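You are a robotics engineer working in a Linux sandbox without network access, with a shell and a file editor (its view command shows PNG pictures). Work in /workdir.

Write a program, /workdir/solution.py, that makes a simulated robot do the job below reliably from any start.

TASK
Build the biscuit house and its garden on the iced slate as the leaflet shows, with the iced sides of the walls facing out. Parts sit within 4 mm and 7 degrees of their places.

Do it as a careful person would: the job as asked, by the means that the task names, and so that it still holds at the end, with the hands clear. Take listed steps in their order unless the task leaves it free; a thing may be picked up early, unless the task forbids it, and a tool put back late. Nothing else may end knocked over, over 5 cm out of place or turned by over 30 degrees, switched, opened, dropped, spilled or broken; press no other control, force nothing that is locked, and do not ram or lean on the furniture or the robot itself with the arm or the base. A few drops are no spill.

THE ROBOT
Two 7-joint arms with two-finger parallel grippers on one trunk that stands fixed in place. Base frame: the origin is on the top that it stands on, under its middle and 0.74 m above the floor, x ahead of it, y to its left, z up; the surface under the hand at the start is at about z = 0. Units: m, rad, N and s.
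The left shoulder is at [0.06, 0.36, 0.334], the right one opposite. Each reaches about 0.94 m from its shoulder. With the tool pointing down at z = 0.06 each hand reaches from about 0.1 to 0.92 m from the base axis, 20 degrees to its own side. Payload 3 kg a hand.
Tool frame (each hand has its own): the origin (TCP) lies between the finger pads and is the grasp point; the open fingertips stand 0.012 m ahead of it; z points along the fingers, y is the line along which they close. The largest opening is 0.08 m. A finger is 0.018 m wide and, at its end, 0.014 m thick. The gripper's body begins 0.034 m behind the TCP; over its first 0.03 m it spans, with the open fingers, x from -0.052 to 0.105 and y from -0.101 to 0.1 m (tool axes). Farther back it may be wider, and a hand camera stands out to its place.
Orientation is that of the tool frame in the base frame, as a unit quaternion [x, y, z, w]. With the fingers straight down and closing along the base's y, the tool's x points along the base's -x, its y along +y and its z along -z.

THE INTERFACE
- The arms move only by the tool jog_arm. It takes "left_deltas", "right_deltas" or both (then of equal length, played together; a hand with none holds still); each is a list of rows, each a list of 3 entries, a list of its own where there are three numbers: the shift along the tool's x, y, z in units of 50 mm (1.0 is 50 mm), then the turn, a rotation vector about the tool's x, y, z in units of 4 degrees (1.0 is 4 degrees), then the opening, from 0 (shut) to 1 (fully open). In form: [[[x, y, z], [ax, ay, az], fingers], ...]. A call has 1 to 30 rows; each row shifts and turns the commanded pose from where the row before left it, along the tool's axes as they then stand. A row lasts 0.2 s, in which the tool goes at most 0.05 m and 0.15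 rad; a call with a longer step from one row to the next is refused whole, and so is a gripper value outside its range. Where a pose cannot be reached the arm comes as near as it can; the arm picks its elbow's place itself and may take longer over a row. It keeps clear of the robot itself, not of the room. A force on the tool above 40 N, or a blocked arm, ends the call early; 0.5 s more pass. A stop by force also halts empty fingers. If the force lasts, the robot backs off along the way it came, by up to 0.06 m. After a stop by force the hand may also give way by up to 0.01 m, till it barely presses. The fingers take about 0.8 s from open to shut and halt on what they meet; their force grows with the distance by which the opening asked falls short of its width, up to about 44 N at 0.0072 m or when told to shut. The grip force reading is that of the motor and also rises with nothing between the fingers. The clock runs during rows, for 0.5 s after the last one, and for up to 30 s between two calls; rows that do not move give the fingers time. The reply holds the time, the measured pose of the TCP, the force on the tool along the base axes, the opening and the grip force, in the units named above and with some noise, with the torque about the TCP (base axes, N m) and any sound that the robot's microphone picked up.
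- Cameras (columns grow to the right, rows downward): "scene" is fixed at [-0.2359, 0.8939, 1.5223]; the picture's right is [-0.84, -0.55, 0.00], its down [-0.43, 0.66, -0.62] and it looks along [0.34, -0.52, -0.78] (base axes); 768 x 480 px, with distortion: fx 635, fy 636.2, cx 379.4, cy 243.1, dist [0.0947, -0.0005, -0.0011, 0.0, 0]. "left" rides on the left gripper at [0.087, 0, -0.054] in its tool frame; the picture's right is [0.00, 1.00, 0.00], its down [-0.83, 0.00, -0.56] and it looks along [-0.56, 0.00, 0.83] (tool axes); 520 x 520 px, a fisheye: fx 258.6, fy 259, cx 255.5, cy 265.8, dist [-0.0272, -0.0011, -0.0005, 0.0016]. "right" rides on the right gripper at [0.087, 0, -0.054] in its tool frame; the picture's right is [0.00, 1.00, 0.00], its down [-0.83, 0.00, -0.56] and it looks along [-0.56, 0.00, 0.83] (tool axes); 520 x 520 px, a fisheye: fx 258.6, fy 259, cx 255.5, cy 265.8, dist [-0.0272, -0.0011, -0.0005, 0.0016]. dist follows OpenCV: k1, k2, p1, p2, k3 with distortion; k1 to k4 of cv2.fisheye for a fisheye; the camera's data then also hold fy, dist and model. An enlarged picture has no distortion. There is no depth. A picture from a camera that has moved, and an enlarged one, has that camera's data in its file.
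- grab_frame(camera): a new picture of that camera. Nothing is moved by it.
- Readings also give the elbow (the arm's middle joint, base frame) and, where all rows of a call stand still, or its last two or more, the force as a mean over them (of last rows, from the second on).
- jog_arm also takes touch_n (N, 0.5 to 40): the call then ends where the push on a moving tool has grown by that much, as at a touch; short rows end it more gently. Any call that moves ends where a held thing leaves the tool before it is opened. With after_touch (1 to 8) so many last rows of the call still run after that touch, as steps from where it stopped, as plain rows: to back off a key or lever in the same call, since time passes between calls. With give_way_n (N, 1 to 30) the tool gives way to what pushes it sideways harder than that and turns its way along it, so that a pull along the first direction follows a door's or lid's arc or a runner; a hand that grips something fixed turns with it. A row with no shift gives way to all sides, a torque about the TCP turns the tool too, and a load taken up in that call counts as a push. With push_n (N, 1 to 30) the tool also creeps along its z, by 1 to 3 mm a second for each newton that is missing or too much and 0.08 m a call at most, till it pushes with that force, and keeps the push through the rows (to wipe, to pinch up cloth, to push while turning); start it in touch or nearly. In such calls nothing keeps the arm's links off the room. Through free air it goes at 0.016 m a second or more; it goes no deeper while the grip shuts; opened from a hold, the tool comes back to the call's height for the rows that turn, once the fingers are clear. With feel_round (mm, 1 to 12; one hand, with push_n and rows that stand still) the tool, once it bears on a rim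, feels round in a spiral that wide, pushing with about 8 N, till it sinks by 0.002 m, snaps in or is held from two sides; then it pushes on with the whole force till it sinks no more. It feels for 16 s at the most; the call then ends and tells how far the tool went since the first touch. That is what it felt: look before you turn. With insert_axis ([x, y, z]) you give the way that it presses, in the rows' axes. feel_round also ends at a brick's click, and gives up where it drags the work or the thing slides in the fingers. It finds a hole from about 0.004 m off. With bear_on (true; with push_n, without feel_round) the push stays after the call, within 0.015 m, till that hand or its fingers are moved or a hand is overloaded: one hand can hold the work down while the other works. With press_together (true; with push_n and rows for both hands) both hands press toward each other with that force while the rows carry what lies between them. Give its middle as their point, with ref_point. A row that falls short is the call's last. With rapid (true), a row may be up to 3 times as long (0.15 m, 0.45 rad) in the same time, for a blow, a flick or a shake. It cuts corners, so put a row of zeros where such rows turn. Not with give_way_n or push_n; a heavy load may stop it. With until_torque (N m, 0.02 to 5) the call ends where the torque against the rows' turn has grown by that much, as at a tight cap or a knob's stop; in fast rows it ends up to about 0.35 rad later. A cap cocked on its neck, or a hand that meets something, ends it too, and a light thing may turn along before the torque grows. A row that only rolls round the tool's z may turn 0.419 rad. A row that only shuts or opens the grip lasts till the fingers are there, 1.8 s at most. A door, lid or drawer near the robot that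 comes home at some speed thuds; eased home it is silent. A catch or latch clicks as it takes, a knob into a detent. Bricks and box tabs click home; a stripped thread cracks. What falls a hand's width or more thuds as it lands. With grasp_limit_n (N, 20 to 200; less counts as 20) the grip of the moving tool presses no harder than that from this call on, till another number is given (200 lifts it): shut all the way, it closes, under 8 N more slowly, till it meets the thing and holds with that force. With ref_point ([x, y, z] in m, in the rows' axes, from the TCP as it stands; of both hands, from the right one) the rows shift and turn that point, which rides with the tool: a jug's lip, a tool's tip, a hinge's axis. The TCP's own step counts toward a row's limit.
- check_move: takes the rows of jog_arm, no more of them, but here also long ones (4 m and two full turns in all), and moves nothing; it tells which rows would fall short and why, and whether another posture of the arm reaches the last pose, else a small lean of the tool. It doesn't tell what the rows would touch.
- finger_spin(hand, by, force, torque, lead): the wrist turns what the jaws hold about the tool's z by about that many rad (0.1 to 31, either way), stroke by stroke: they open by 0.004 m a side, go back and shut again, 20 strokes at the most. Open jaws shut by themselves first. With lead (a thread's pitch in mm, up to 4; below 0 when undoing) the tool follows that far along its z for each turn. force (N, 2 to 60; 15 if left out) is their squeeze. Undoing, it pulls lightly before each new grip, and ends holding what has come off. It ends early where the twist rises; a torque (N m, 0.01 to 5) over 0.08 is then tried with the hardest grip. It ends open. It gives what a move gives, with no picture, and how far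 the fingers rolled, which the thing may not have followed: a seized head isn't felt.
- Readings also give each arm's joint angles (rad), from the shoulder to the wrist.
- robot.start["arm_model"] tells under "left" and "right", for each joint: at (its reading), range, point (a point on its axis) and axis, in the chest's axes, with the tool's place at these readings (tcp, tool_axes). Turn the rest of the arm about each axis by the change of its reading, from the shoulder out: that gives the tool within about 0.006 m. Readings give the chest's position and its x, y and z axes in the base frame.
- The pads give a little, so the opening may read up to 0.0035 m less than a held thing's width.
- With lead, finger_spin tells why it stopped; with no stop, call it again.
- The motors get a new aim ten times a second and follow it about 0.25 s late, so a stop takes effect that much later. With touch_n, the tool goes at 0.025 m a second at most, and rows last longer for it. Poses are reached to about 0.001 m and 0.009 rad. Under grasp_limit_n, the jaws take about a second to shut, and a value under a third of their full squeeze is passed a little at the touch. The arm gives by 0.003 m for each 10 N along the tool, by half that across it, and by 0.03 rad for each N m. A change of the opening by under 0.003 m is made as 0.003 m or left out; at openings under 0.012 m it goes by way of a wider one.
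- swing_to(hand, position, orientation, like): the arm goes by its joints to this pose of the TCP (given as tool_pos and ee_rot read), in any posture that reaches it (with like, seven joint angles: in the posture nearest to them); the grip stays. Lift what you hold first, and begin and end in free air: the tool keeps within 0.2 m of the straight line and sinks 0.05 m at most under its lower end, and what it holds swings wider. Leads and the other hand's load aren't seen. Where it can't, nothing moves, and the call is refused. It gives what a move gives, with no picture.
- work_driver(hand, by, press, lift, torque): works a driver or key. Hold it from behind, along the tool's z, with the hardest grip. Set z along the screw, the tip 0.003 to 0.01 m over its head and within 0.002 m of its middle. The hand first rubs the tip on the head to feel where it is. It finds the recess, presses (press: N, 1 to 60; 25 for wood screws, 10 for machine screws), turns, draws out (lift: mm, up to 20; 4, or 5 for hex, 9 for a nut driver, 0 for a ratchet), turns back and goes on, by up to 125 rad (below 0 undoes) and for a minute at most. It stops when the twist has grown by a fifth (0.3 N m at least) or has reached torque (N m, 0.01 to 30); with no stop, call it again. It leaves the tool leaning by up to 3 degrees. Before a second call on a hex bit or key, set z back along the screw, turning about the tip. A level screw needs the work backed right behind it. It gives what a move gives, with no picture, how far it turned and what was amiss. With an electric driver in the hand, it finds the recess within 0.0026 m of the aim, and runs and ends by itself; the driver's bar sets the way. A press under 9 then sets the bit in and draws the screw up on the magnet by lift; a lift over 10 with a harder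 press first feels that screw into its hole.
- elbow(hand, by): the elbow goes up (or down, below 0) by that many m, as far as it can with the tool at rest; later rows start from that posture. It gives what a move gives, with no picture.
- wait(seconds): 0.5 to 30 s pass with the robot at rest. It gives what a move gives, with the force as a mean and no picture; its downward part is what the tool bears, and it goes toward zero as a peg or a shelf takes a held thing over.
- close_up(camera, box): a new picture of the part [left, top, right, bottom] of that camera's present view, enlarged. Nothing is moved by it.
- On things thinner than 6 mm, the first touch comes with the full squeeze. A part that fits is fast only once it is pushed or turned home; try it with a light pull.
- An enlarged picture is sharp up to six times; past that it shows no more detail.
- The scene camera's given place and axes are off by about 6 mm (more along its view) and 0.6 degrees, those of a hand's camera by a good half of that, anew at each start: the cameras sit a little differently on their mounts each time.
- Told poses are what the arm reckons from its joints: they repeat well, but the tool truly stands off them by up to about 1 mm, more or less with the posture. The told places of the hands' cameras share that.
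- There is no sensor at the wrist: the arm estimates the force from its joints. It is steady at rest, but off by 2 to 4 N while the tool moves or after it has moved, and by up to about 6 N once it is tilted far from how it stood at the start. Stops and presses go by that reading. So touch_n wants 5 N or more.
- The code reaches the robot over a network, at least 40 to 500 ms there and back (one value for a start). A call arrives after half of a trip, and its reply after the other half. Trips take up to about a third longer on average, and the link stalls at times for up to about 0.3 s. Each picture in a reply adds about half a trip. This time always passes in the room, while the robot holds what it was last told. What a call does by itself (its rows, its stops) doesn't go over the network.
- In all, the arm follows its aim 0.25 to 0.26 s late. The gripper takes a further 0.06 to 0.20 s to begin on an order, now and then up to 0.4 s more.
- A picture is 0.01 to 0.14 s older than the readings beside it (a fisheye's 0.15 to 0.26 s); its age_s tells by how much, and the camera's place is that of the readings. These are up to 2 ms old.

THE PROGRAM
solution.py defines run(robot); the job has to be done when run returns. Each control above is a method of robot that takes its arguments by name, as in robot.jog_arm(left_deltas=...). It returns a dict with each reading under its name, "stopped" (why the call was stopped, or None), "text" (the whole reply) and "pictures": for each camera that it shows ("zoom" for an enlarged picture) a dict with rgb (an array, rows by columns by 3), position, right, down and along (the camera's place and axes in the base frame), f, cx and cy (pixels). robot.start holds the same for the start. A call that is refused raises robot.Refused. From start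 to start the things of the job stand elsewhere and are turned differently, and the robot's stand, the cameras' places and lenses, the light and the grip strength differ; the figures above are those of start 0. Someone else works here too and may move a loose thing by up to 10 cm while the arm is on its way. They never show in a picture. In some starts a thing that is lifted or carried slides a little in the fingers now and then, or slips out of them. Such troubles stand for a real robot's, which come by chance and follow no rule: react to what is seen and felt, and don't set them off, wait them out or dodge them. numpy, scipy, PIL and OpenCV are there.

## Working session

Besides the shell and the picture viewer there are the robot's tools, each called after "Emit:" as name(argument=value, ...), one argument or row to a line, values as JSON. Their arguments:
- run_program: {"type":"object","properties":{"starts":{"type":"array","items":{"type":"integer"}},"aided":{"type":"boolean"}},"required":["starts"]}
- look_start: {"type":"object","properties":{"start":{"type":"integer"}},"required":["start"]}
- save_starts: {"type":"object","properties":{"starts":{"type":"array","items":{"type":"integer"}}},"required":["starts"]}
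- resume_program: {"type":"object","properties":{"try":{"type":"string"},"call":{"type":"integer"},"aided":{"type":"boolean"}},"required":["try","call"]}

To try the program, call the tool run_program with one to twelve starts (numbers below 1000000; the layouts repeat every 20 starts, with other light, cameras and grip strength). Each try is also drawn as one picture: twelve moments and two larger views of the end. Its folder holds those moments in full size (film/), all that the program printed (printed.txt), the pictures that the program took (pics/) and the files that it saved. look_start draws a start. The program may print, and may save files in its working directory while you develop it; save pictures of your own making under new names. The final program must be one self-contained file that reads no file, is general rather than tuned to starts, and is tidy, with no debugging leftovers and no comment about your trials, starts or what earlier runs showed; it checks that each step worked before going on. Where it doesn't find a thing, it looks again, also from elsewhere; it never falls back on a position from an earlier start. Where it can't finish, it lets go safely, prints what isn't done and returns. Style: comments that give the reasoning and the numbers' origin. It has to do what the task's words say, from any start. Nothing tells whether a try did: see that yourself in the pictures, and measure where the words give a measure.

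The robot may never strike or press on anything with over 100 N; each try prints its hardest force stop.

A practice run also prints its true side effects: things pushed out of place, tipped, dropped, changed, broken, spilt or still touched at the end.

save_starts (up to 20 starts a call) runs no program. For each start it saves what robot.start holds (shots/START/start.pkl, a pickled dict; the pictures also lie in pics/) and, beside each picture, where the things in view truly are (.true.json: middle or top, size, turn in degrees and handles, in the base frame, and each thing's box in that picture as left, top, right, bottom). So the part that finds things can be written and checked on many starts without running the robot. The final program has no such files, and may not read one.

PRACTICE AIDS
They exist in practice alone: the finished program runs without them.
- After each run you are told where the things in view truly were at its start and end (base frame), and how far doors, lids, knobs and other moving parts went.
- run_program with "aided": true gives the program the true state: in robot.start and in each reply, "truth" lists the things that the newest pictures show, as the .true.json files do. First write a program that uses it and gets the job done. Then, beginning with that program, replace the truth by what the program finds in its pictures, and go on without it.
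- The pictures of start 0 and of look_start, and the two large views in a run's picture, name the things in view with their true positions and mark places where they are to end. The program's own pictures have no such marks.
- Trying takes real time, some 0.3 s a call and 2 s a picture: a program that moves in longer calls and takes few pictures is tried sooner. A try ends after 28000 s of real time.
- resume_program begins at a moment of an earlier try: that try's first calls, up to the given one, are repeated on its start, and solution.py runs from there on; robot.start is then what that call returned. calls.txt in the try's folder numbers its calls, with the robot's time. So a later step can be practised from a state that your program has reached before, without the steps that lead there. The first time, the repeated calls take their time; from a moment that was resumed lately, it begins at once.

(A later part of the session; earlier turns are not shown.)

Emit:
run_program(
  starts=[188,189,190,191,192,193,194,195,196,197,198,199],
)

```text
start 188: the program ran to its end; ended at 1971 s after 1006 calls; force stops 0; side effects: none; picture: runs/054_start188/film.png
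truly, at the start (base frame, m): iced slate middle [0.359, 0.054, 0.014], turned -100.0 degrees; door gable middle [0.395, 0.402, 0.054], turned -90.0 degrees; biscuit wall middle [0.395, 0.273, 0.036], turned -90.0 degrees; biscuit roof middle [0.42, -0.165, 0.031], turned -90.0 degrees; biscuit fence middle [0.325, 0.438, 0.026], turned -90.0 degrees; round window gable middle [0.46, 0.402, 0.054], turned -90.0 degrees; biscuit wall middle [0.46, 0.273, 0.036], turned -90.0 degrees; biscuit roof middle [0.42, -0.26, 0.031], turned -90.0 degrees; biscuit fence middle [0.325, 0.358, 0.026], turned -90.0 degrees; wafer roll middle [0.259, 0.395, 0.024], turned 0.0 degrees; sugar snowman middle [0.319, 0.26, 0.034], turned -177.0 degrees; chocolate stick middle [0.46, -0.345, 0.046], turned -90.0 degrees; large star biscuit middle [0.304, -0.154, 0.016], turned 167.0 degrees; medium star biscuit middle [0.212, -0.448, 0.006], turned -43.0 degrees; small star biscuit middle [0.28, -0.232, 0.016], turned -90.0 degrees; tiny star biscuit middle [0.269, -0.347, 0.016], turned -123.0 degrees
truly, at the end (base frame, m): iced slate middle [0.359, 0.054, 0.014], turned -100.0 degrees; door gable middle [0.342, 0.1, 0.06], turned -100.0 degrees; biscuit wall middle [0.401, 0.137, 0.042], turned 170.0 degrees; biscuit roof middle [0.398, 0.13, 0.094], turned 80.0 degrees; biscuit fence middle [0.279, 0.064, 0.032], turned 80.0 degrees; round window gable middle [0.441, 0.083, 0.06], turned 80.0 degrees; biscuit wall middle [0.382, 0.045, 0.042], turned -10.0 degrees; biscuit roof middle [0.385, 0.053, 0.094], turned -100.0 degrees; biscuit fence middle [0.295, 0.154, 0.032], turned 80.0 degrees; wafer roll middle [0.391, 0.091, 0.112], turned -100.0 degrees; sugar snowman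 middle [0.283, -0.019, 0.04], turned -145.0 degrees; large star biscuit middle [0.372, -0.039, 0.034], turned 80.0 degrees; medium star biscuit middle [0.372, -0.039, 0.045], turned 140.0 degrees; small star biscuit middle [0.373, -0.039, 0.056], turned -159.0 degrees; tiny star biscuit middle [0.373, -0.04, 0.067], turned -99.0 degrees; meringue tip middle [0.373, -0.039, 0.089], turned 58.0 degrees
Looking again: the large star is no longer where it was seen.
Looking again: the snowman slipped out of the fingers.

start 189: the program ran to its end; ended at 1797 s after 842 calls; force stops 0; side effects: none; picture: runs/054_start189/film.png
truly, at the start (base frame, m): iced slate middle [0.307, 0.062, 0.014], turned 175.0 degrees; door gable middle [0.395, 0.402, 0.054], turned -90.0 degrees; biscuit wall middle [0.395, 0.273, 0.036], turned -90.0 degrees; biscuit roof middle [0.414, -0.147, 0.031], turned -89.0 degrees; biscuit fence middle [0.325, 0.438, 0.026], turned -90.0 degrees; round window gable middle [0.46, 0.402, 0.054], turned -90.0 degrees; biscuit wall middle [0.46, 0.273, 0.036], turned -90.0 degrees; biscuit roof middle [0.416, -0.242, 0.031], turned -89.0 degrees; biscuit fence middle [0.325, 0.358, 0.026], turned -90.0 degrees; wafer roll middle [0.259, 0.395, 0.024], turned 0.0 degrees; sugar snowman middle [0.24, 0.276, 0.034], turned 37.0 degrees; chocolate stick middle [0.457, -0.326, 0.046], turned -89.0 degrees; large star biscuit middle [0.298, -0.151, 0.016], turned 34.0 degrees; medium star biscuit middle [0.276, -0.277, 0.016], turned -89.0 degrees; small star biscuit middle [0.275, -0.216, 0.016], turned -89.0 degrees; tiny star biscuit middle [0.265, -0.44, 0.006], turned 122.0 degrees
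truly, at the end (base frame, m): iced slate middle [0.307, 0.062, 0.014], turned 175.0 degrees; door gable middle [0.351, 0.082, 0.06], turned 175.0 degrees; biscuit roof middle [0.385, 0.029, 0.094], turned -5.0 degrees; biscuit fence middle [0.401, 0.134, 0.032], turned -5.0 degrees; round window gable middle [0.342, -0.017, 0.06], turned -5.0 degrees; biscuit wall middle [0.3, 0.036, 0.042], turned -95.0 degrees; biscuit roof middle [0.307, 0.036, 0.094], turned 175.0 degrees; biscuit fence middle [0.309, 0.142, 0.032], turned -5.0 degrees; wafer roll middle [0.346, 0.033, 0.112], turned 175.0 degrees; sugar snowman middle [0.227, 0.131, 0.04], turned 178.0 degrees; large star biscuit middle [0.214, 0.04, 0.034], turned 115.0 degrees; medium star biscuit middle [0.214, 0.04, 0.045], turned -65.0 degrees; small star biscuit middle [0.215, 0.04, 0.056], turned 175.0 degrees; tiny star biscuit middle [0.215, 0.04, 0.067], turned -7.0 degrees; meringue tip middle [0.216, 0.04, 0.089], turned 109.0 degrees; open biscuit bag middle [0.294, -0.601, 0.121], turned -92.0 degrees

start 190: the program ran to its end; ended at 2513 s after 1457 calls; force stops 0; side effects: none; picture: runs/054_start190/film.png
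truly, at the start (base frame, m): iced slate middle [0.266, 0.06, 0.014], turned -22.0 degrees; door gable middle [0.395, 0.402, 0.054], turned -90.0 degrees; biscuit wall middle [0.395, 0.273, 0.036], turned -90.0 degrees; biscuit roof middle [0.42, -0.165, 0.031], turned -90.0 degrees; biscuit fence middle [0.325, 0.438, 0.026], turned -90.0 degrees; round window gable middle [0.46, 0.402, 0.054], turned -90.0 degrees; biscuit wall middle [0.46, 0.273, 0.036], turned -90.0 degrees; biscuit roof middle [0.42, -0.26, 0.031], turned -90.0 degrees; biscuit fence middle [0.325, 0.358, 0.026], turned -90.0 degrees; wafer roll middle [0.259, 0.395, 0.024], turned 0.0 degrees; sugar snowman middle [0.35, 0.278, 0.034], turned -5.0 degrees; chocolate stick middle [0.46, -0.345, 0.046], turned -90.0 degrees; large star biscuit middle [0.28, -0.16, 0.016], turned -90.0 degrees; medium star biscuit middle [0.28, -0.293, 0.016], turned -90.0 degrees; small star biscuit middle [0.28, -0.232, 0.016], turned -90.0 degrees; tiny star biscuit middle [0.28, -0.418, 0.006], turned -46.0 degrees
truly, at the end (base frame, m): iced slate middle [0.266, 0.06, 0.014], turned -22.0 degrees; door gable middle [0.218, 0.053, 0.06], turned -21.0 degrees; biscuit wall middle [0.28, 0.082, 0.042], turned 68.0 degrees; biscuit roof middle [0.273, 0.085, 0.094], turned -22.0 degrees; biscuit fence middle [0.241, -0.016, 0.032], turned -21.0 degrees; round window gable middle [0.255, 0.145, 0.06], turned 159.0 degrees; biscuit roof middle [0.2, 0.115, 0.094], turned 158.0 degrees; biscuit fence middle [0.155, 0.018, 0.032], turned 157.0 degrees; wafer roll middle [0.237, 0.1, 0.112], turned 158.0 degrees; sugar snowman middle [0.323, -0.029, 0.04], turned -115.0 degrees; large star biscuit middle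 [0.361, 0.055, 0.034], turned -142.0 degrees; medium star biscuit middle [0.36, 0.054, 0.045], turned -141.0 degrees; small star biscuit middle [0.361, 0.055, 0.056], turned 159.0 degrees; tiny star biscuit middle [0.36, 0.055, 0.067], turned -82.0 degrees; meringue tip middle [0.36, 0.054, 0.089], turned 113.0 degrees; open biscuit bag middle [0.294, -0.601, 0.121], turned -92.0 degrees
Looking again: the fingers did not get hold of the medium star.
Looking again: the small star slipped out of the fingers.
Looking again: the fence has shifted in the fingers.
Looking again: the fence slipped out of the fingers.
Looking again: the fence has shifted in the fingers.
Looking again: the fence slipped out of the fingers.
Looking again: no grasp suits the fence.
Looking again: the fence slipped out of the fingers.

start 191: the program ran to its end; ended at 1692 s after 961 calls; force stops 0; side effects: none; picture: runs/054_start191/film.png
truly, at the start (base frame, m): iced slate middle [0.282, -0.049, 0.014], turned 145.0 degrees; door gable middle [0.395, 0.302, 0.054], turned -90.0 degrees; biscuit wall middle [0.395, 0.173, 0.036], turned -90.0 degrees; biscuit roof middle [0.42, -0.265, 0.031], turned -90.0 degrees; biscuit fence middle [0.325, 0.338, 0.026], turned -90.0 degrees; round window gable middle [0.46, 0.302, 0.054], turned -90.0 degrees; biscuit wall middle [0.46, 0.173, 0.036], turned -90.0 degrees; biscuit roof middle [0.42, -0.36, 0.031], turned -90.0 degrees; biscuit fence middle [0.325, 0.258, 0.026], turned -90.0 degrees; wafer roll middle [0.259, 0.295, 0.024], turned 0.0 degrees; sugar snowman middle [0.196, 0.194, 0.024], turned -134.0 degrees; chocolate stick middle [0.46, -0.445, 0.046], turned -90.0 degrees; large star biscuit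 middle [0.252, -0.259, 0.016], turned -5.0 degrees; medium star biscuit middle [0.266, -0.463, 0.016], turned -103.0 degrees; small star biscuit middle [0.28, -0.332, 0.016], turned -90.0 degrees; tiny star biscuit middle [0.272, -0.532, 0.006], turned -6.0 degrees
truly, at the end (base frame, m): iced slate middle [0.282, -0.049, 0.014], turned 145.0 degrees; door gable middle [0.33, -0.053, 0.06], turned 145.0 degrees; biscuit wall middle [0.339, -0.121, 0.042], turned 55.0 degrees; biscuit roof middle [0.334, -0.116, 0.094], turned -35.0 degrees; biscuit fence middle [0.324, 0.019, 0.032], turned -35.0 degrees; round window gable middle [0.272, -0.136, 0.06], turned -35.0 degrees; biscuit wall middle [0.263, -0.068, 0.042], turned -125.0 degrees; biscuit roof middle [0.269, -0.072, 0.094], turned -35.0 degrees; biscuit fence middle [0.4, -0.034, 0.032], turned -36.0 degrees; wafer roll middle [0.302, -0.094, 0.112], turned 145.0 degrees; sugar snowman middle [0.248, 0.051, 0.04], turned -16.0 degrees; large star biscuit middle [0.192, -0.021, 0.034], turned 83.0 degrees; medium star biscuit middle [0.192, -0.022, 0.045], turned -36.0 degrees; small star biscuit middle [0.192, -0.022, 0.056], turned -33.0 degrees; tiny star biscuit middle [0.192, -0.022, 0.067], turned 24.0 degrees; meringue tip middle [0.192, -0.021, 0.089], turned 150.0 degrees

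start 192: the program ran to its end; ended at 1512 s after 891 calls; force stops 0; side effects: none; picture: runs/054_start192/film.png
truly, at the start (base frame, m): iced slate middle [0.266, -0.045, 0.014], turned 178.0 degrees; door gable middle [0.388, 0.282, 0.054], turned -89.0 degrees; biscuit wall middle [0.389, 0.153, 0.036], turned -89.0 degrees; biscuit roof middle [0.42, -0.265, 0.031], turned -90.0 degrees; biscuit fence middle [0.317, 0.317, 0.026], turned -89.0 degrees; round window gable middle [0.453, 0.283, 0.054], turned -89.0 degrees; biscuit wall middle [0.454, 0.154, 0.036], turned -89.0 degrees; biscuit roof middle [0.42, -0.36, 0.031], turned -90.0 degrees; biscuit fence middle [0.318, 0.237, 0.026], turned -89.0 degrees; wafer roll middle [0.251, 0.273, 0.024], turned 1.0 degrees; sugar snowman middle [0.293, 0.185, 0.034], turned 94.0 degrees; chocolate stick middle [0.46, -0.445, 0.046], turned -90.0 degrees; large star biscuit middle [0.273, -0.222, 0.016], turned -102.0 degrees; medium star biscuit middle [0.261, -0.525, 0.006], turned -179.0 degrees; small star biscuit middle [0.28, -0.332, 0.016], turned -90.0 degrees; tiny star biscuit middle [0.28, -0.45, 0.016], turned -90.0 degrees
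truly, at the end (base frame, m): iced slate middle [0.266, -0.045, 0.014], turned 178.0 degrees; door gable middle [0.309, -0.022, 0.06], turned 178.0 degrees; biscuit roof middle [0.347, -0.074, 0.094], turned -2.0 degrees; biscuit fence middle [0.265, 0.035, 0.032], turned -2.0 degrees; round window gable middle [0.306, -0.123, 0.06], turned -2.0 degrees; biscuit wall middle [0.261, -0.07, 0.042], turned -92.0 degrees; biscuit roof middle [0.268, -0.072, 0.094], turned -2.0 degrees; biscuit fence middle [0.357, 0.032, 0.032], turned -2.0 degrees; wafer roll middle [0.308, -0.072, 0.112], turned -2.0 degrees; sugar snowman middle [0.183, 0.019, 0.04], turned 57.0 degrees; large star biscuit middle [0.175, -0.072, 0.034], turned 178.0 degrees; medium star biscuit middle [0.175, -0.073, 0.045], turned -122.0 degrees; small star biscuit middle [0.176, -0.072, 0.056], turned 0.0 degrees; tiny star biscuit middle [0.175, -0.073, 0.067], turned -1.0 degrees; meringue tip middle [0.176, -0.071, 0.089], turned 112.0 degrees; open biscuit bag middle [0.294, -0.701, 0.121], turned -92.0 degrees

start 193: the program ran to its end; ended at 4736 s after 2519 calls; force stops 0; side effects: house tip broken; picture: runs/054_start193/film.png
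truly, at the start (base frame, m): iced slate middle [0.292, 0.06, 0.014], turned 1.0 degrees; door gable middle [0.395, 0.402, 0.054], turned -90.0 degrees; biscuit wall middle [0.395, 0.273, 0.036], turned -90.0 degrees; biscuit roof middle [0.42, -0.165, 0.031], turned -90.0 degrees; biscuit fence middle [0.325, 0.438, 0.026], turned -90.0 degrees; round window gable middle [0.46, 0.402, 0.054], turned -90.0 degrees; biscuit wall middle [0.46, 0.273, 0.036], turned -90.0 degrees; biscuit roof middle [0.42, -0.26, 0.031], turned -90.0 degrees; biscuit fence middle [0.325, 0.358, 0.026], turned -90.0 degrees; wafer roll middle [0.259, 0.395, 0.024], turned 0.0 degrees; sugar snowman middle [0.307, 0.501, 0.024], turned 80.0 degrees; chocolate stick middle [0.46, -0.345, 0.046], turned -90.0 degrees; large star biscuit middle [0.265, -0.117, 0.015], turned -157.0 degrees; medium star biscuit middle [0.28, -0.293, 0.016], turned -90.0 degrees; small star biscuit middle [0.28, -0.232, 0.016], turned -90.0 degrees; tiny star biscuit middle [0.263, -0.424, 0.006], turned 55.0 degrees
truly, at the end (base frame, m): iced slate middle [0.292, 0.06, 0.014], turned 1.0 degrees; door gable middle [0.25, 0.035, 0.06], turned 1.0 degrees; biscuit roof middle [0.21, 0.085, 0.094], turned 1.0 degrees; biscuit fence middle [0.325, 0.438, 0.026], turned -90.0 degrees; round window gable middle [0.248, 0.136, 0.06], turned -179.0 degrees; biscuit wall middle [0.296, 0.086, 0.042], turned 91.0 degrees; biscuit roof middle [0.298, 0.072, 0.088], turned -27.0 degrees; biscuit fence middle [0.325, 0.358, 0.026], turned -90.0 degrees; wafer roll middle [0.338, 0.081, 0.023], turned 25.0 degrees; sugar snowman middle [0.25, -0.199, 0.034], turned 49.0 degrees; chocolate stick middle [0.381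, 0.092, 0.052], turned -4.0 degrees; large star biscuit middle [0.382, 0.092, 0.034], turned -59.0 degrees; medium star biscuit middle [0.381, 0.091, 0.045], turned -118.0 degrees; small star biscuit middle [0.381, 0.092, 0.056], turned -119.0 degrees; tiny star biscuit middle [0.382, 0.091, 0.067], turned 2.0 degrees; meringue tip middle [0.364, 0.065, 0.024], turned 52.0 degrees
Looking again: the door gable slipped out of the fingers.
Looking again: the door gable slipped out of the fingers.
Looking again: the wafer roll slipped out of the fingers.
Looking again: the meringue tip is no longer where it was seen.
Looking again: the meringue tip slipped out of the fingers.
Looking again: the meringue tip slipped out of the fingers.
Looking again: the meringue tip slipped out of the fingers.
Looking again: the meringue tip slipped out of the fingers.
Looking again: the meringue tip slipped out of the fingers.
Looking again: the meringue tip slipped out of the fingers.
Looking again: the meringue tip slipped out of the fingers.
Looking again: the meringue tip has shifted in the fingers.
Looking again: the meringue tip slipped out of the fingers.
Looking again: the roof has shifted in the fingers.
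Looking again: the roof has shifted in the fingers.
Not done: the roof is not in its place.
Not done: the wafer roll is not in its place.
Not done: the meringue tip is not in its place.
Not done: the fence is not in its place.
Not done: the fence is not in its place.
Not done: the snowman is not in its place.

start 194: the program ran to its end; ended at 1697 s after 1060 calls; force stops 0; side effects: none; picture: runs/054_start194/film.png
truly, at the start (base frame, m): iced slate middle [0.329, 0.071, 0.014], turned -11.0 degrees; door gable middle [0.395, 0.402, 0.054], turned -90.0 degrees; biscuit wall middle [0.395, 0.273, 0.036], turned -90.0 degrees; biscuit roof middle [0.42, -0.165, 0.031], turned -90.0 degrees; biscuit fence middle [0.325, 0.438, 0.026], turned -90.0 degrees; round window gable middle [0.46, 0.402, 0.054], turned -90.0 degrees; biscuit wall middle [0.46, 0.273, 0.036], turned -90.0 degrees; biscuit roof middle [0.42, -0.26, 0.031], turned -90.0 degrees; biscuit fence middle [0.325, 0.358, 0.026], turned -90.0 degrees; wafer roll middle [0.259, 0.395, 0.024], turned 0.0 degrees; sugar snowman middle [0.362, 0.504, 0.024], turned 6.0 degrees; chocolate stick middle [0.46, -0.345, 0.046], turned -90.0 degrees; large star biscuit middle [0.297, -0.154, 0.016], turned 85.0 degrees; medium star biscuit middle [0.183, -0.427, 0.006], turned 145.0 degrees; small star biscuit middle [0.28, -0.232, 0.016], turned -90.0 degrees; tiny star biscuit middle [0.266, -0.323, 0.016], turned -25.0 degrees
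truly, at the end (base frame, m): iced slate middle [0.329, 0.071, 0.014], turned -11.0 degrees; door gable middle [0.283, 0.055, 0.06], turned -11.0 degrees; biscuit wall middle [0.248, 0.113, 0.042], turned -101.0 degrees; biscuit roof middle [0.255, 0.113, 0.094], turned 169.0 degrees; biscuit fence middle [0.317, -0.009, 0.032], turned 169.0 degrees; round window gable middle [0.303, 0.153, 0.06], turned 169.0 degrees; biscuit roof middle [0.332, 0.097, 0.094], turned -11.0 degrees; biscuit fence middle [0.227, 0.01, 0.032], turned 169.0 degrees; wafer roll middle [0.293, 0.104, 0.112], turned 169.0 degrees; sugar snowman middle [0.4, -0.006, 0.04], turned -60.0 degrees; large star biscuit middle [0.423, 0.083, 0.034], turned 49.0 degrees; medium star biscuit middle [0.423, 0.082, 0.045], turned 48.0 degrees; small star biscuit middle [0.423, 0.082, 0.056], turned -131.0 degrees; tiny star biscuit middle [0.423, 0.082, 0.067], turned -73.0 degrees; meringue tip middle [0.423, 0.082, 0.089], turned -59.0 degrees; open biscuit bag middle [0.294, -0.601, 0.121], turned -92.0 degrees
Looking again: the wafer roll slipped out of the fingers.

start 195: the program ran to its end; ended at 1611 s after 961 calls; force stops 0; side effects: none; picture: runs/054_start195/film.png
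truly, at the start (base frame, m): iced slate middle [0.299, 0.005, 0.014], turned -14.0 degrees; door gable middle [0.395, 0.344, 0.054], turned -91.0 degrees; biscuit wall middle [0.393, 0.215, 0.036], turned -91.0 degrees; biscuit roof middle [0.42, -0.215, 0.031], turned -90.0 degrees; biscuit fence middle [0.326, 0.381, 0.026], turned -91.0 degrees; round window gable middle [0.46, 0.343, 0.054], turned -91.0 degrees; biscuit wall middle [0.458, 0.214, 0.036], turned -91.0 degrees; biscuit roof middle [0.42, -0.31, 0.031], turned -90.0 degrees; biscuit fence middle [0.325, 0.301, 0.026], turned -91.0 degrees; wafer roll middle [0.259, 0.339, 0.024], turned -1.0 degrees; sugar snowman middle [0.177, 0.212, 0.024], turned 67.0 degrees; chocolate stick middle [0.46, -0.395, 0.046], turned -90.0 degrees; large star biscuit middle [0.269, -0.2, 0.016], turned -128.0 degrees; medium star biscuit middle [0.263, -0.319, 0.016], turned 72.0 degrees; small star biscuit middle [0.252, -0.487, 0.006], turned -135.0 degrees; tiny star biscuit middle [0.28, -0.4, 0.016], turned -90.0 degrees
truly, at the end (base frame, m): iced slate middle [0.299, 0.005, 0.014], turned -14.0 degrees; door gable middle [0.253, -0.009, 0.06], turned -14.0 degrees; biscuit wall middle [0.219, 0.05, 0.042], turned -104.0 degrees; biscuit roof middle [0.226, 0.05, 0.094], turned 166.0 degrees; biscuit fence middle [0.284, -0.074, 0.032], turned 167.0 degrees; round window gable middle [0.276, 0.088, 0.06], turned 167.0 degrees; biscuit wall middle [0.31, 0.029, 0.042], turned 76.0 degrees; biscuit roof middle [0.303, 0.031, 0.094], turned -14.0 degrees; biscuit fence middle [0.195, -0.052, 0.032], turned 166.0 degrees; wafer roll middle [0.264, 0.04, 0.112], turned 166.0 degrees; sugar snowman middle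 [0.367, -0.075, 0.04], turned 109.0 degrees; large star biscuit middle [0.394, 0.013, 0.034], turned 166.0 degrees; medium star biscuit middle [0.394, 0.013, 0.045], turned 46.0 degrees; small star biscuit middle [0.393, 0.012, 0.056], turned -13.0 degrees; tiny star biscuit middle [0.394, 0.014, 0.067], turned -73.0 degrees; meringue tip middle [0.394, 0.013, 0.089], turned 75.0 degrees
Looking again: the wafer roll slipped out of the fingers.

start 196: the program ran to its end; ended at 1588 s after 938 calls; force stops 0; side effects: none; picture: runs/054_start196/film.png
truly, at the start (base frame, m): iced slate middle [0.264, 0.073, 0.014], turned 12.0 degrees; door gable middle [0.395, 0.402, 0.054], turned -90.0 degrees; biscuit wall middle [0.395, 0.273, 0.036], turned -90.0 degrees; biscuit roof middle [0.42, -0.165, 0.031], turned -90.0 degrees; biscuit fence middle [0.325, 0.438, 0.026], turned -90.0 degrees; round window gable middle [0.46, 0.402, 0.054], turned -90.0 degrees; biscuit wall middle [0.46, 0.273, 0.036], turned -90.0 degrees; biscuit roof middle [0.42, -0.26, 0.031], turned -90.0 degrees; biscuit fence middle [0.325, 0.358, 0.026], turned -90.0 degrees; wafer roll middle [0.259, 0.395, 0.024], turned 0.0 degrees; sugar snowman middle [0.189, 0.28, 0.024], turned 28.0 degrees; chocolate stick middle [0.46, -0.345, 0.046], turned -90.0 degrees; large star biscuit middle [0.251, -0.139, 0.016], turned -161.0 degrees; medium star biscuit middle [0.28, -0.293, 0.016], turned -90.0 degrees; small star biscuit middle [0.28, -0.232, 0.016], turned -90.0 degrees; tiny star biscuit middle [0.279, -0.368, 0.016], turned -130.0 degrees
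truly, at the end (base frame, m): iced slate middle [0.264, 0.073, 0.014], turned 12.0 degrees; door gable middle [0.228, 0.041, 0.06], turned 12.0 degrees; biscuit wall middle [0.264, 0.1, 0.042], turned 101.0 degrees; biscuit roof middle [0.18, 0.082, 0.094], turned 12.0 degrees; biscuit fence middle [0.195, -0.022, 0.032], turned -169.0 degrees; round window gable middle [0.208, 0.139, 0.06], turned -168.0 degrees; biscuit wall middle [0.173, 0.08, 0.042], turned -78.0 degrees; biscuit roof middle [0.256, 0.098, 0.094], turned 12.0 degrees; biscuit fence middle [0.284, -0.004, 0.032], turned -169.0 degrees; wafer roll middle [0.218, 0.091, 0.112], turned -168.0 degrees; sugar snowman middle [0.36, 0.03, 0.04], turned -52.0 degrees; large star biscuit middle [0.346, 0.121, 0.034], turned 131.0 degrees; medium star biscuit middle [0.346, 0.121, 0.045], turned -107.0 degrees; small star biscuit middle [0.346, 0.122, 0.056], turned -108.0 degrees; tiny star biscuit middle [0.346, 0.12, 0.067], turned -168.0 degrees; meringue tip middle [0.346, 0.121, 0.089], turned -12.0 degrees
Looking again: the wafer roll slipped out of the fingers.

start 197: the program ran to its end; ended at 2043 s after 988 calls; force stops 0; side effects: none; picture: runs/054_start197/film.png
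truly, at the start (base frame, m): iced slate middle [0.281, -0.042, 0.014], turned -168.0 degrees; door gable middle [0.345, 0.302, 0.054], turned -90.0 degrees; biscuit wall middle [0.345, 0.173, 0.036], turned -90.0 degrees; biscuit roof middle [0.37, -0.265, 0.031], turned -90.0 degrees; biscuit fence middle [0.275, 0.338, 0.026], turned -90.0 degrees; round window gable middle [0.41, 0.302, 0.054], turned -90.0 degrees; biscuit wall middle [0.41, 0.173, 0.036], turned -90.0 degrees; biscuit roof middle [0.37, -0.36, 0.031], turned -90.0 degrees; biscuit fence middle [0.275, 0.258, 0.026], turned -90.0 degrees; wafer roll middle [0.209, 0.295, 0.024], turned 0.0 degrees; sugar snowman middle [0.153, 0.225, 0.024], turned 91.0 degrees; chocolate stick middle [0.41, -0.445, 0.046], turned -90.0 degrees; large star biscuit middle [0.233, -0.23, 0.016], turned -113.0 degrees; medium star biscuit middle [0.23, -0.393, 0.016], turned -90.0 degrees; small star biscuit middle [0.23, -0.332, 0.016], turned -90.0 degrees; tiny star biscuit middle [0.23, -0.45, 0.016], turned -90.0 degrees
truly, at the end (base frame, m): iced slate middle [0.281, -0.042, 0.014], turned -168.0 degrees; door gable middle [0.318, -0.01, 0.06], turned -168.0 degrees; biscuit roof middle [0.366, -0.05, 0.094], turned 12.0 degrees; biscuit fence middle [0.26, 0.035, 0.032], turned 12.0 degrees; round window gable middle [0.338, -0.108, 0.06], turned 12.0 degrees; biscuit wall middle [0.282, -0.068, 0.042], turned -78.0 degrees; biscuit roof middle [0.289, -0.066, 0.094], turned -168.0 degrees; biscuit fence middle [0.351, 0.054, 0.032], turned 12.0 degrees; wafer roll middle [0.327, -0.057, 0.112], turned 12.0 degrees; sugar snowman middle [0.185, 0.001, 0.04], turned -109.0 degrees; large star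 biscuit middle [0.199, -0.09, 0.034], turned -48.0 degrees; medium star biscuit middle [0.2, -0.089, 0.045], turned 72.0 degrees; small star biscuit middle [0.2, -0.09, 0.056], turned -169.0 degrees; tiny star biscuit middle [0.2, -0.09, 0.067], turned 72.0 degrees; meringue tip middle [0.2, -0.09, 0.089], turned -146.0 degrees; bag sealer power button middle [0.475, -0.705, 0.14], slid to -0.0 (shut 0.0, open 0.004)
truly, parts that move: bag sealer power button slides from 0 (shut) to 4 (open) mm: -0 at the start, -0 to -0 on the way, -0 at the end

start 198: the program ran to its end; ended at 1764 s after 950 calls; force stops 0; side effects: none; picture: runs/054_start198/film.png
truly, at the start (base frame, m): iced slate middle [0.344, 0.052, 0.014], turned -100.0 degrees; door gable middle [0.395, 0.402, 0.054], turned -90.0 degrees; biscuit wall middle [0.395, 0.273, 0.036], turned -90.0 degrees; biscuit roof middle [0.42, -0.165, 0.031], turned -90.0 degrees; biscuit fence middle [0.325, 0.438, 0.026], turned -90.0 degrees; round window gable middle [0.46, 0.402, 0.054], turned -90.0 degrees; biscuit wall middle [0.46, 0.273, 0.036], turned -90.0 degrees; biscuit roof middle [0.42, -0.26, 0.031], turned -90.0 degrees; biscuit fence middle [0.325, 0.358, 0.026], turned -90.0 degrees; wafer roll middle [0.259, 0.395, 0.024], turned 0.0 degrees; sugar snowman middle [0.312, 0.25, 0.034], turned -124.0 degrees; chocolate stick middle [0.46, -0.345, 0.046], turned -90.0 degrees; large star biscuit middle [0.28, -0.16, 0.016], turned -90.0 degrees; medium star biscuit middle [0.268, -0.429, 0.006], turned 97.0 degrees; small star biscuit middle [0.28, -0.232, 0.016], turned -90.0 degrees; tiny star biscuit middle [0.261, -0.353, 0.016], turned 135.0 degrees
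truly, at the end (base frame, m): iced slate middle [0.344, 0.052, 0.014], turned -100.0 degrees; door gable middle [0.328, 0.097, 0.06], turned -100.0 degrees; biscuit roof middle [0.384, 0.127, 0.094], turned 80.0 degrees; biscuit fence middle [0.265, 0.063, 0.032], turned 80.0 degrees; round window gable middle [0.427, 0.079, 0.06], turned 79.0 degrees; biscuit wall middle [0.369, 0.042, 0.042], turned -10.0 degrees; biscuit roof middle [0.37, 0.05, 0.094], turned -100.0 degrees; biscuit fence middle [0.282, 0.152, 0.032], turned 80.0 degrees; wafer roll middle [0.377, 0.088, 0.112], turned -100.0 degrees; sugar snowman middle [0.267, -0.021, 0.04], turned 139.0 degrees; large star biscuit middle [0.358, -0.042, 0.034], turned -160.0 degrees; medium star biscuit middle [0.359, -0.042, 0.045], turned -100.0 degrees; small star biscuit middle [0.357, -0.042, 0.056], turned -159.0 degrees; tiny star biscuit middle [0.358, -0.042, 0.067], turned 78.0 degrees; meringue tip middle [0.358, -0.041, 0.089], turned 58.0 degrees; open biscuit bag middle [0.294, -0.601, 0.121], turned -92.0 degrees

start 199: the program ran to its end; ended at 1764 s after 1005 calls; force stops 0; side effects: none; picture: runs/054_start199/film.png
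truly, at the start (base frame, m): iced slate middle [0.336, 0.063, 0.014], turned 9.0 degrees; door gable middle [0.392, 0.386, 0.054], turned -91.0 degrees; biscuit wall middle [0.391, 0.257, 0.036], turned -91.0 degrees; biscuit roof middle [0.412, -0.153, 0.031], turned -93.0 degrees; biscuit fence middle [0.323, 0.423, 0.026], turned -91.0 degrees; round window gable middle [0.457, 0.385, 0.054], turned -91.0 degrees; biscuit wall middle [0.456, 0.256, 0.036], turned -91.0 degrees; biscuit roof middle [0.408, -0.248, 0.031], turned -93.0 degrees; biscuit fence middle [0.322, 0.343, 0.026], turned -91.0 degrees; wafer roll middle [0.256, 0.381, 0.024], turned -1.0 degrees; sugar snowman middle [0.316, 0.509, 0.024], turned 169.0 degrees; chocolate stick middle [0.444, -0.334, 0.046], turned -93.0 degrees; large star biscuit middle [0.454, -0.393, 0.011], turned -13.0 degrees; medium star biscuit middle [0.276, -0.427, 0.006], turned -47.0 degrees; small star biscuit middle [0.269, -0.213, 0.016], turned -93.0 degrees; tiny star biscuit middle [0.264, -0.331, 0.016], turned -93.0 degrees
truly, at the end (base frame, m): iced slate middle [0.336, 0.063, 0.014], turned 9.0 degrees; door gable middle [0.299, 0.032, 0.06], turned 9.0 degrees; biscuit roof middle [0.252, 0.076, 0.094], turned 9.0 degrees; biscuit fence middle [0.262, -0.029, 0.032], turned -171.0 degrees; round window gable middle [0.284, 0.132, 0.06], turned -171.0 degrees; biscuit roof middle [0.33, 0.088, 0.094], turned 9.0 degrees; biscuit fence middle [0.352, -0.015, 0.032], turned -171.0 degrees; wafer roll middle [0.291, 0.082, 0.112], turned -171.0 degrees; sugar snowman middle [0.429, 0.015, 0.04], turned 146.0 degrees; large star biscuit middle [0.421, 0.106, 0.034], turned -51.0 degrees; medium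 star biscuit middle [0.421, 0.105, 0.045], turned -112.0 degrees; small star biscuit middle [0.421, 0.105, 0.056], turned -110.0 degrees; tiny star biscuit middle [0.421, 0.104, 0.067], turned -110.0 degrees; meringue tip middle [0.421, 0.105, 0.089], turned -168.0 degrees; open biscuit bag middle [0.294, -0.601, 0.121], turned -92.0 degrees; bag sealer power button middle [0.525, -0.605, 0.14], slid to -0.0 (shut 0.0, open 0.004)
truly, parts that move: bag sealer power button slides from 0 (shut) to 4 (open) mm: -0 at the start, -0 to -0 on the way, -0 at the end
Looking again: the large star has shifted in the fingers.
Looking again: the large star has shifted in the fingers.
Looking again: the small star slipped out of the fingers.
```

View /workdir/runs/054_start190/film.png

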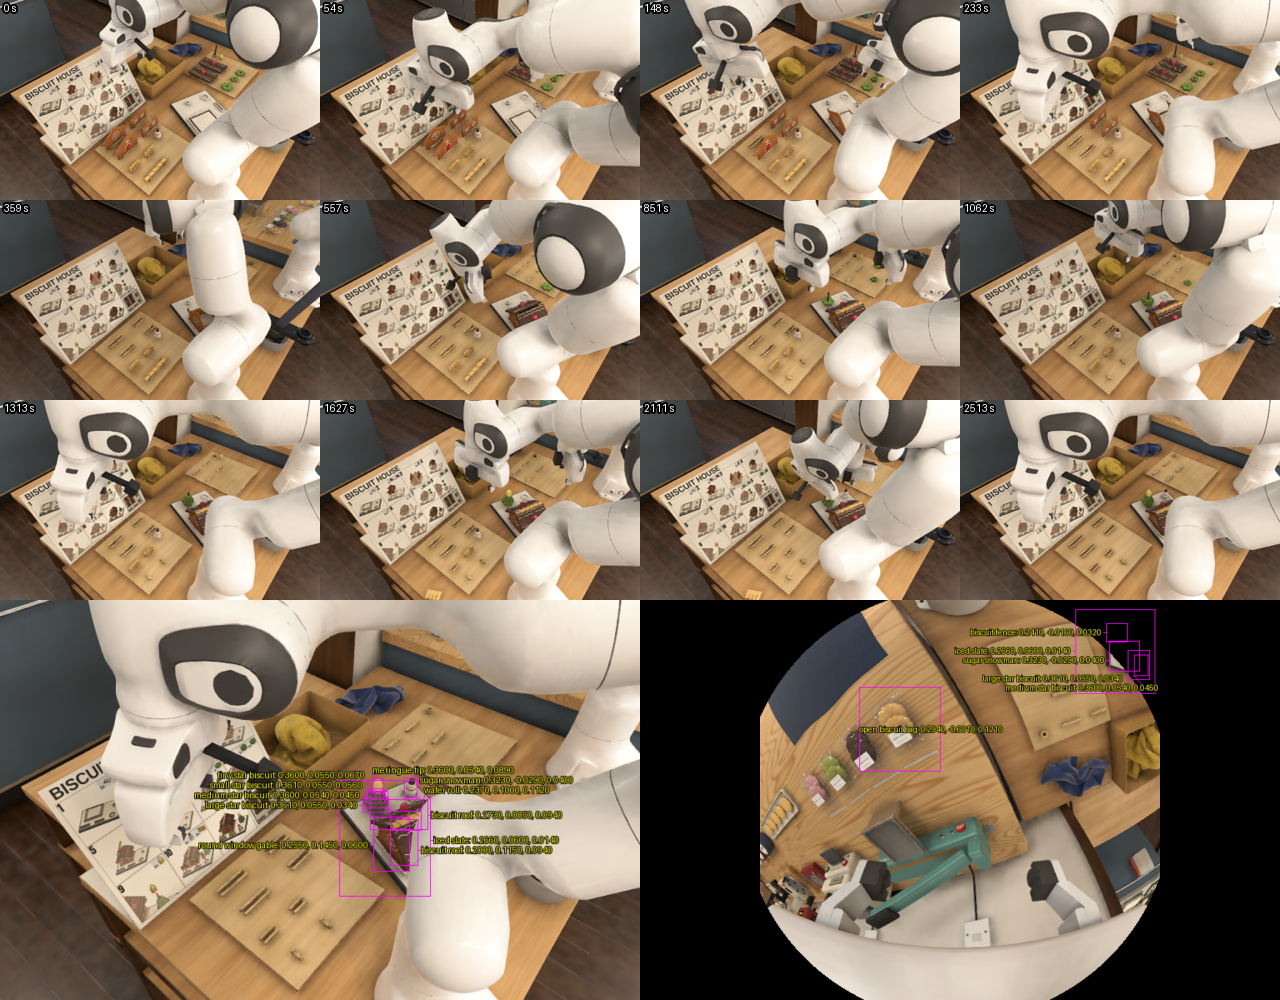

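View /workdir/runs/054_start193/film.png

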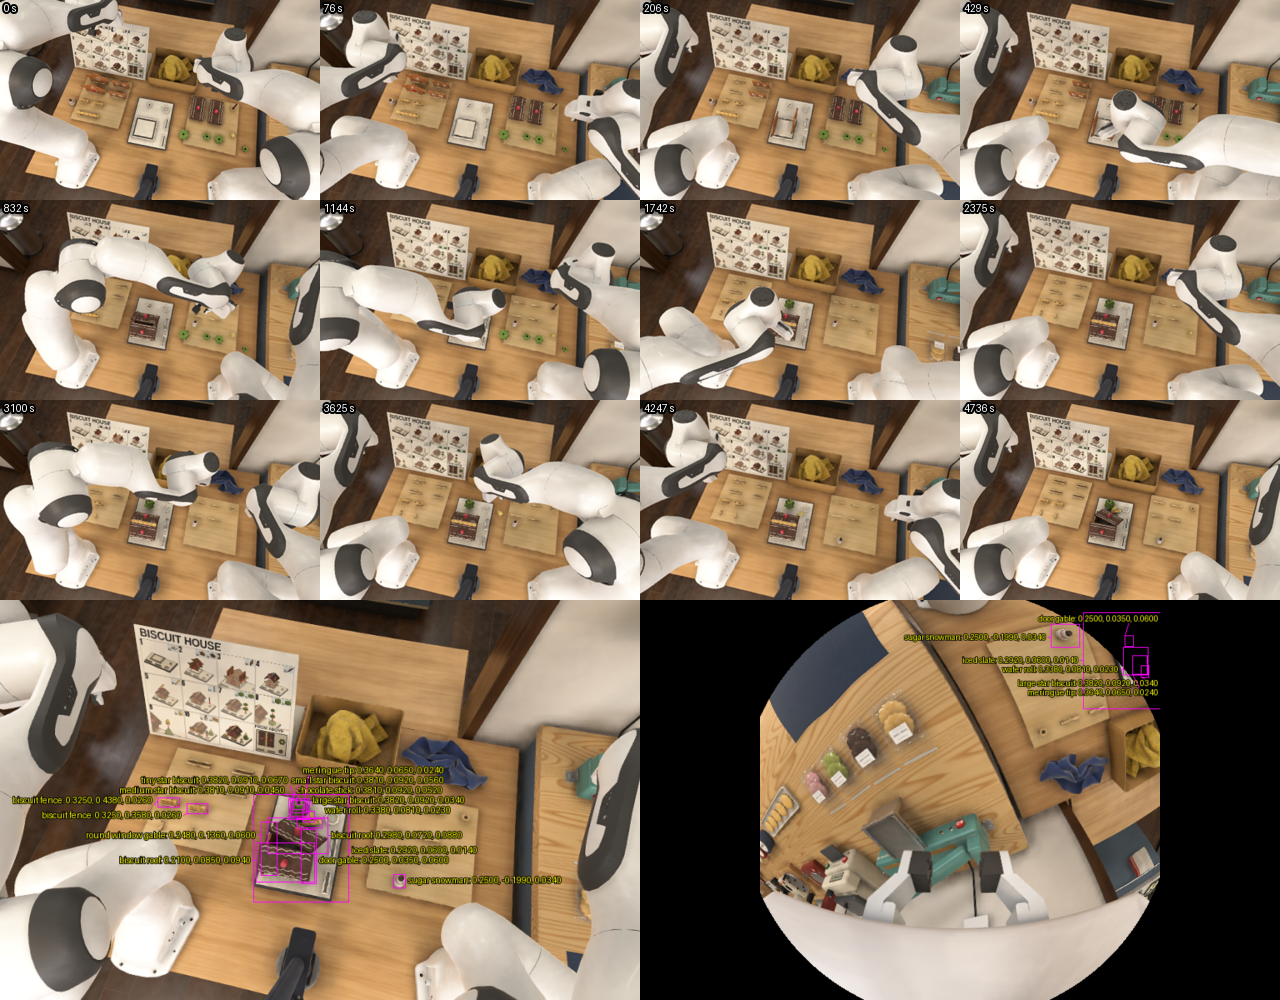

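```bash
cd /workdir && cp solution.py /tmp/final_054.py && rm -rf /tmp/src_054 && cp -r src /tmp/src_054 && grep -n -i "fence" solution.py | head -30; cat dev/seq.py; ls runs/054_start193 runs/054_start193/film
```

```text
304:FENCE_OUTLINE = [(0.025, 0)] + [(0.025 - 0.00625 * i, 0.032 if i % 2 else 0.027) for i in range(5)]
380:# A fence is taken by its ends, askew where room is short: across its faces the palm would meet the roof.
381:FENCE = Kind("fence", "wafer", [slab(FENCE_OUTLINE, 0.006)], box(0.025, 0.003, (0, 0.032)),
386:# The slate's frame: origin under its middle, x along its long side, the fences on its -y side.
393:FENCE_SLOTS, FENCE_SLOT_HALF, FENCE_RAIL_TOP = [(-0.088, -0.080), (0.004, -0.080)], (0.0253, 0.0032), 0.023
398:                     + [box(0.031, 0.009, (ICING_TOP, FENCE_RAIL_TOP)).at(shift(*s)) for s in FENCE_SLOTS])
458:            [Place(FENCE, shift(*slot, SEAT), FENCE_RAIL_TOP - SEAT) for slot in FENCE_SLOTS]
1042:    rectangles += [(slot, FENCE_SLOT_HALF, 0.0219, 0.0219, 1, 0.003) for slot in FENCE_SLOTS]
1537:                yield kind, [[side] for side in sides[:2 if kind is FENCE else 1]]
2017:    normal = part.pose[:3, 2] if part.kind in STARS else part.pose[:3, 1] * (part.kind in (*PANELS, FENCE))
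2101:GIVE = {FENCE: 0.06, **dict.fromkeys(STARS, 0.03)}
exec(open('/workdir/dev/lib.py').read())
run=sys.argv[1];a,b=map(int,sys.argv[2:4]);out=''
for l in open('/workdir/runs/%s/calls.txt'%run):
    w=l.split();n=int(w[0])
    if not a<=n<=b: continue
    if w[3] in('grab_frame','close_up'):
        d=cpic(run,n)
        if out.endswith(('j','jp')) and d['along'][2]<-.7: out+='\n%d %s %s '%(n,d['name'],np.int32(np.multiply(d['position'],1000)))
        else: out+='p'
    else: out+={'jog_arm':'j','swing_to':'S','wait':'w'}[w[3]]
print(re.sub(r'j{9,}',lambda m:'(j%d)'%len(m[0]),re.sub(r'(S+wpp){6,}','<survey>',re.sub(r'(S+wp){3,4}(?!p)','<review>',out))))
runs/054_start193:
calls.txt
film
film.png
pics
printed.txt
solution.py

runs/054_start193/film:
00_0s.png
01_76s.png
02_206s.png
03_429s.png
04_832s.png
05_1144s.png
06_1742s.png
07_2375s.png
08_3100s.png
09_3625s.png
10_4247s.png
11_4736s.png
```

```bash
cd /workdir && export OMP_NUM_THREADS=1 && head -3 runs/054_start193/calls.txt; awk '{t=$2; if (t>1500 && !a) {print; a=1} if (t>4240 && !b) {print; b=1}}' runs/054_start193/calls.txt; python dev/seq.py 054_start193 880 2519 | cut -c1-150
```

```text
1 2.1 s swing_to
2 3.3 s swing_to
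3 5.1 s swing_to
888 1527.4 s swing_to
2248 4240.1 s close_up
SwppSwppS(j21)
910 zoom [ 289 -371  188] (j10)S(j10)Sj
934 zoom [ 264 -450  173] jjjjjSSSSSSwppjjp
952 right [353  90 215] jjjjjjp
960 right [353  88 177] jjjp
965 right [352  88 237] jSSSwpSwpjSSSwpSwpSSSSSjjjjjjpjj<review><survey>SSSS(j16)p(j10)SSSwppj<review><survey>S(j11)
1144 zoom [ 277 -341  181] jS(j11)
1158 zoom [ 280 -331  181] (j12)SSwppSSSwpSwpjSSSwpSwp<survey>S(j21)
1249 zoom [ 271 -327  172] jS(j20)
1272 zoom [ 272 -339  174] jS(j13)
1288 zoom [ 282 -362  181] (j11)SSwppSSSwpSwpjSSSwpSwp<survey>Sjjjjjjjj
1365 zoom [ 293 -378  181] jSSSSS(j23)p(j11)SjSSwppj<review><survey>S(j17)
1480 zoom [ 291 -376  181] jSjjjjjj
1489 zoom [ 280 -361  181] (j9)SSwppSSSwpSwpjSSSwpSwp<survey>SSSS(j21)pjS(j21)p(j9)SSSwppj<review><survey>Sj
1702 zoom [522 -57 175] jjjjj<review><survey>Sj
1757 zoom [ 430 -144  160] jjjjj<review><survey>S(j23)p(j10)SSSSSwppj<review><survey>S(j27)pjSSS(j12)
1953 zoom [ 348 -121  168] (j10)SjSSSwpp<review>SSS(j9)SwppSwppSwppSwppjjSwppSwppSwppSwppS(j11)pjSjjjjjj
2052 zoom [ 347 -122  168] (j10)SSSSwppj<review><survey>SSSj
2125 zoom [ 415 -153  162] jjjjjjjjSSSjjjjjjjjSj
2147 zoom [297 -62 200] jjjjj<review><survey>Sj
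2204 zoom [313  22 202] jjjjj<review><survey>Sj
2259 zoom [283 -33 201] jjjjj<review><survey>Sj
2314 zoom [292  53 191] jjjjjj<review><survey>S(j10)
2411 zoom [225 117 216] jjjjjjjSSSSSwppjjp
2430 right [217  83 184] jjjjjp
2437 right [210  83 171] jjp
2441 right [216  82 182] jp
2444 right [233  82 198] jjjjjp
2451 right [226  82 186] jjp
2455 right [232  83 197] j<review>SSSSSwppjjp
2482 right [247  92 208] jjjjjp
2489 right [241  93 197] jjp
2493 right [269 102 215] jjjjjp
2500 right [266 102 204] jjS(j9)SjSS
```

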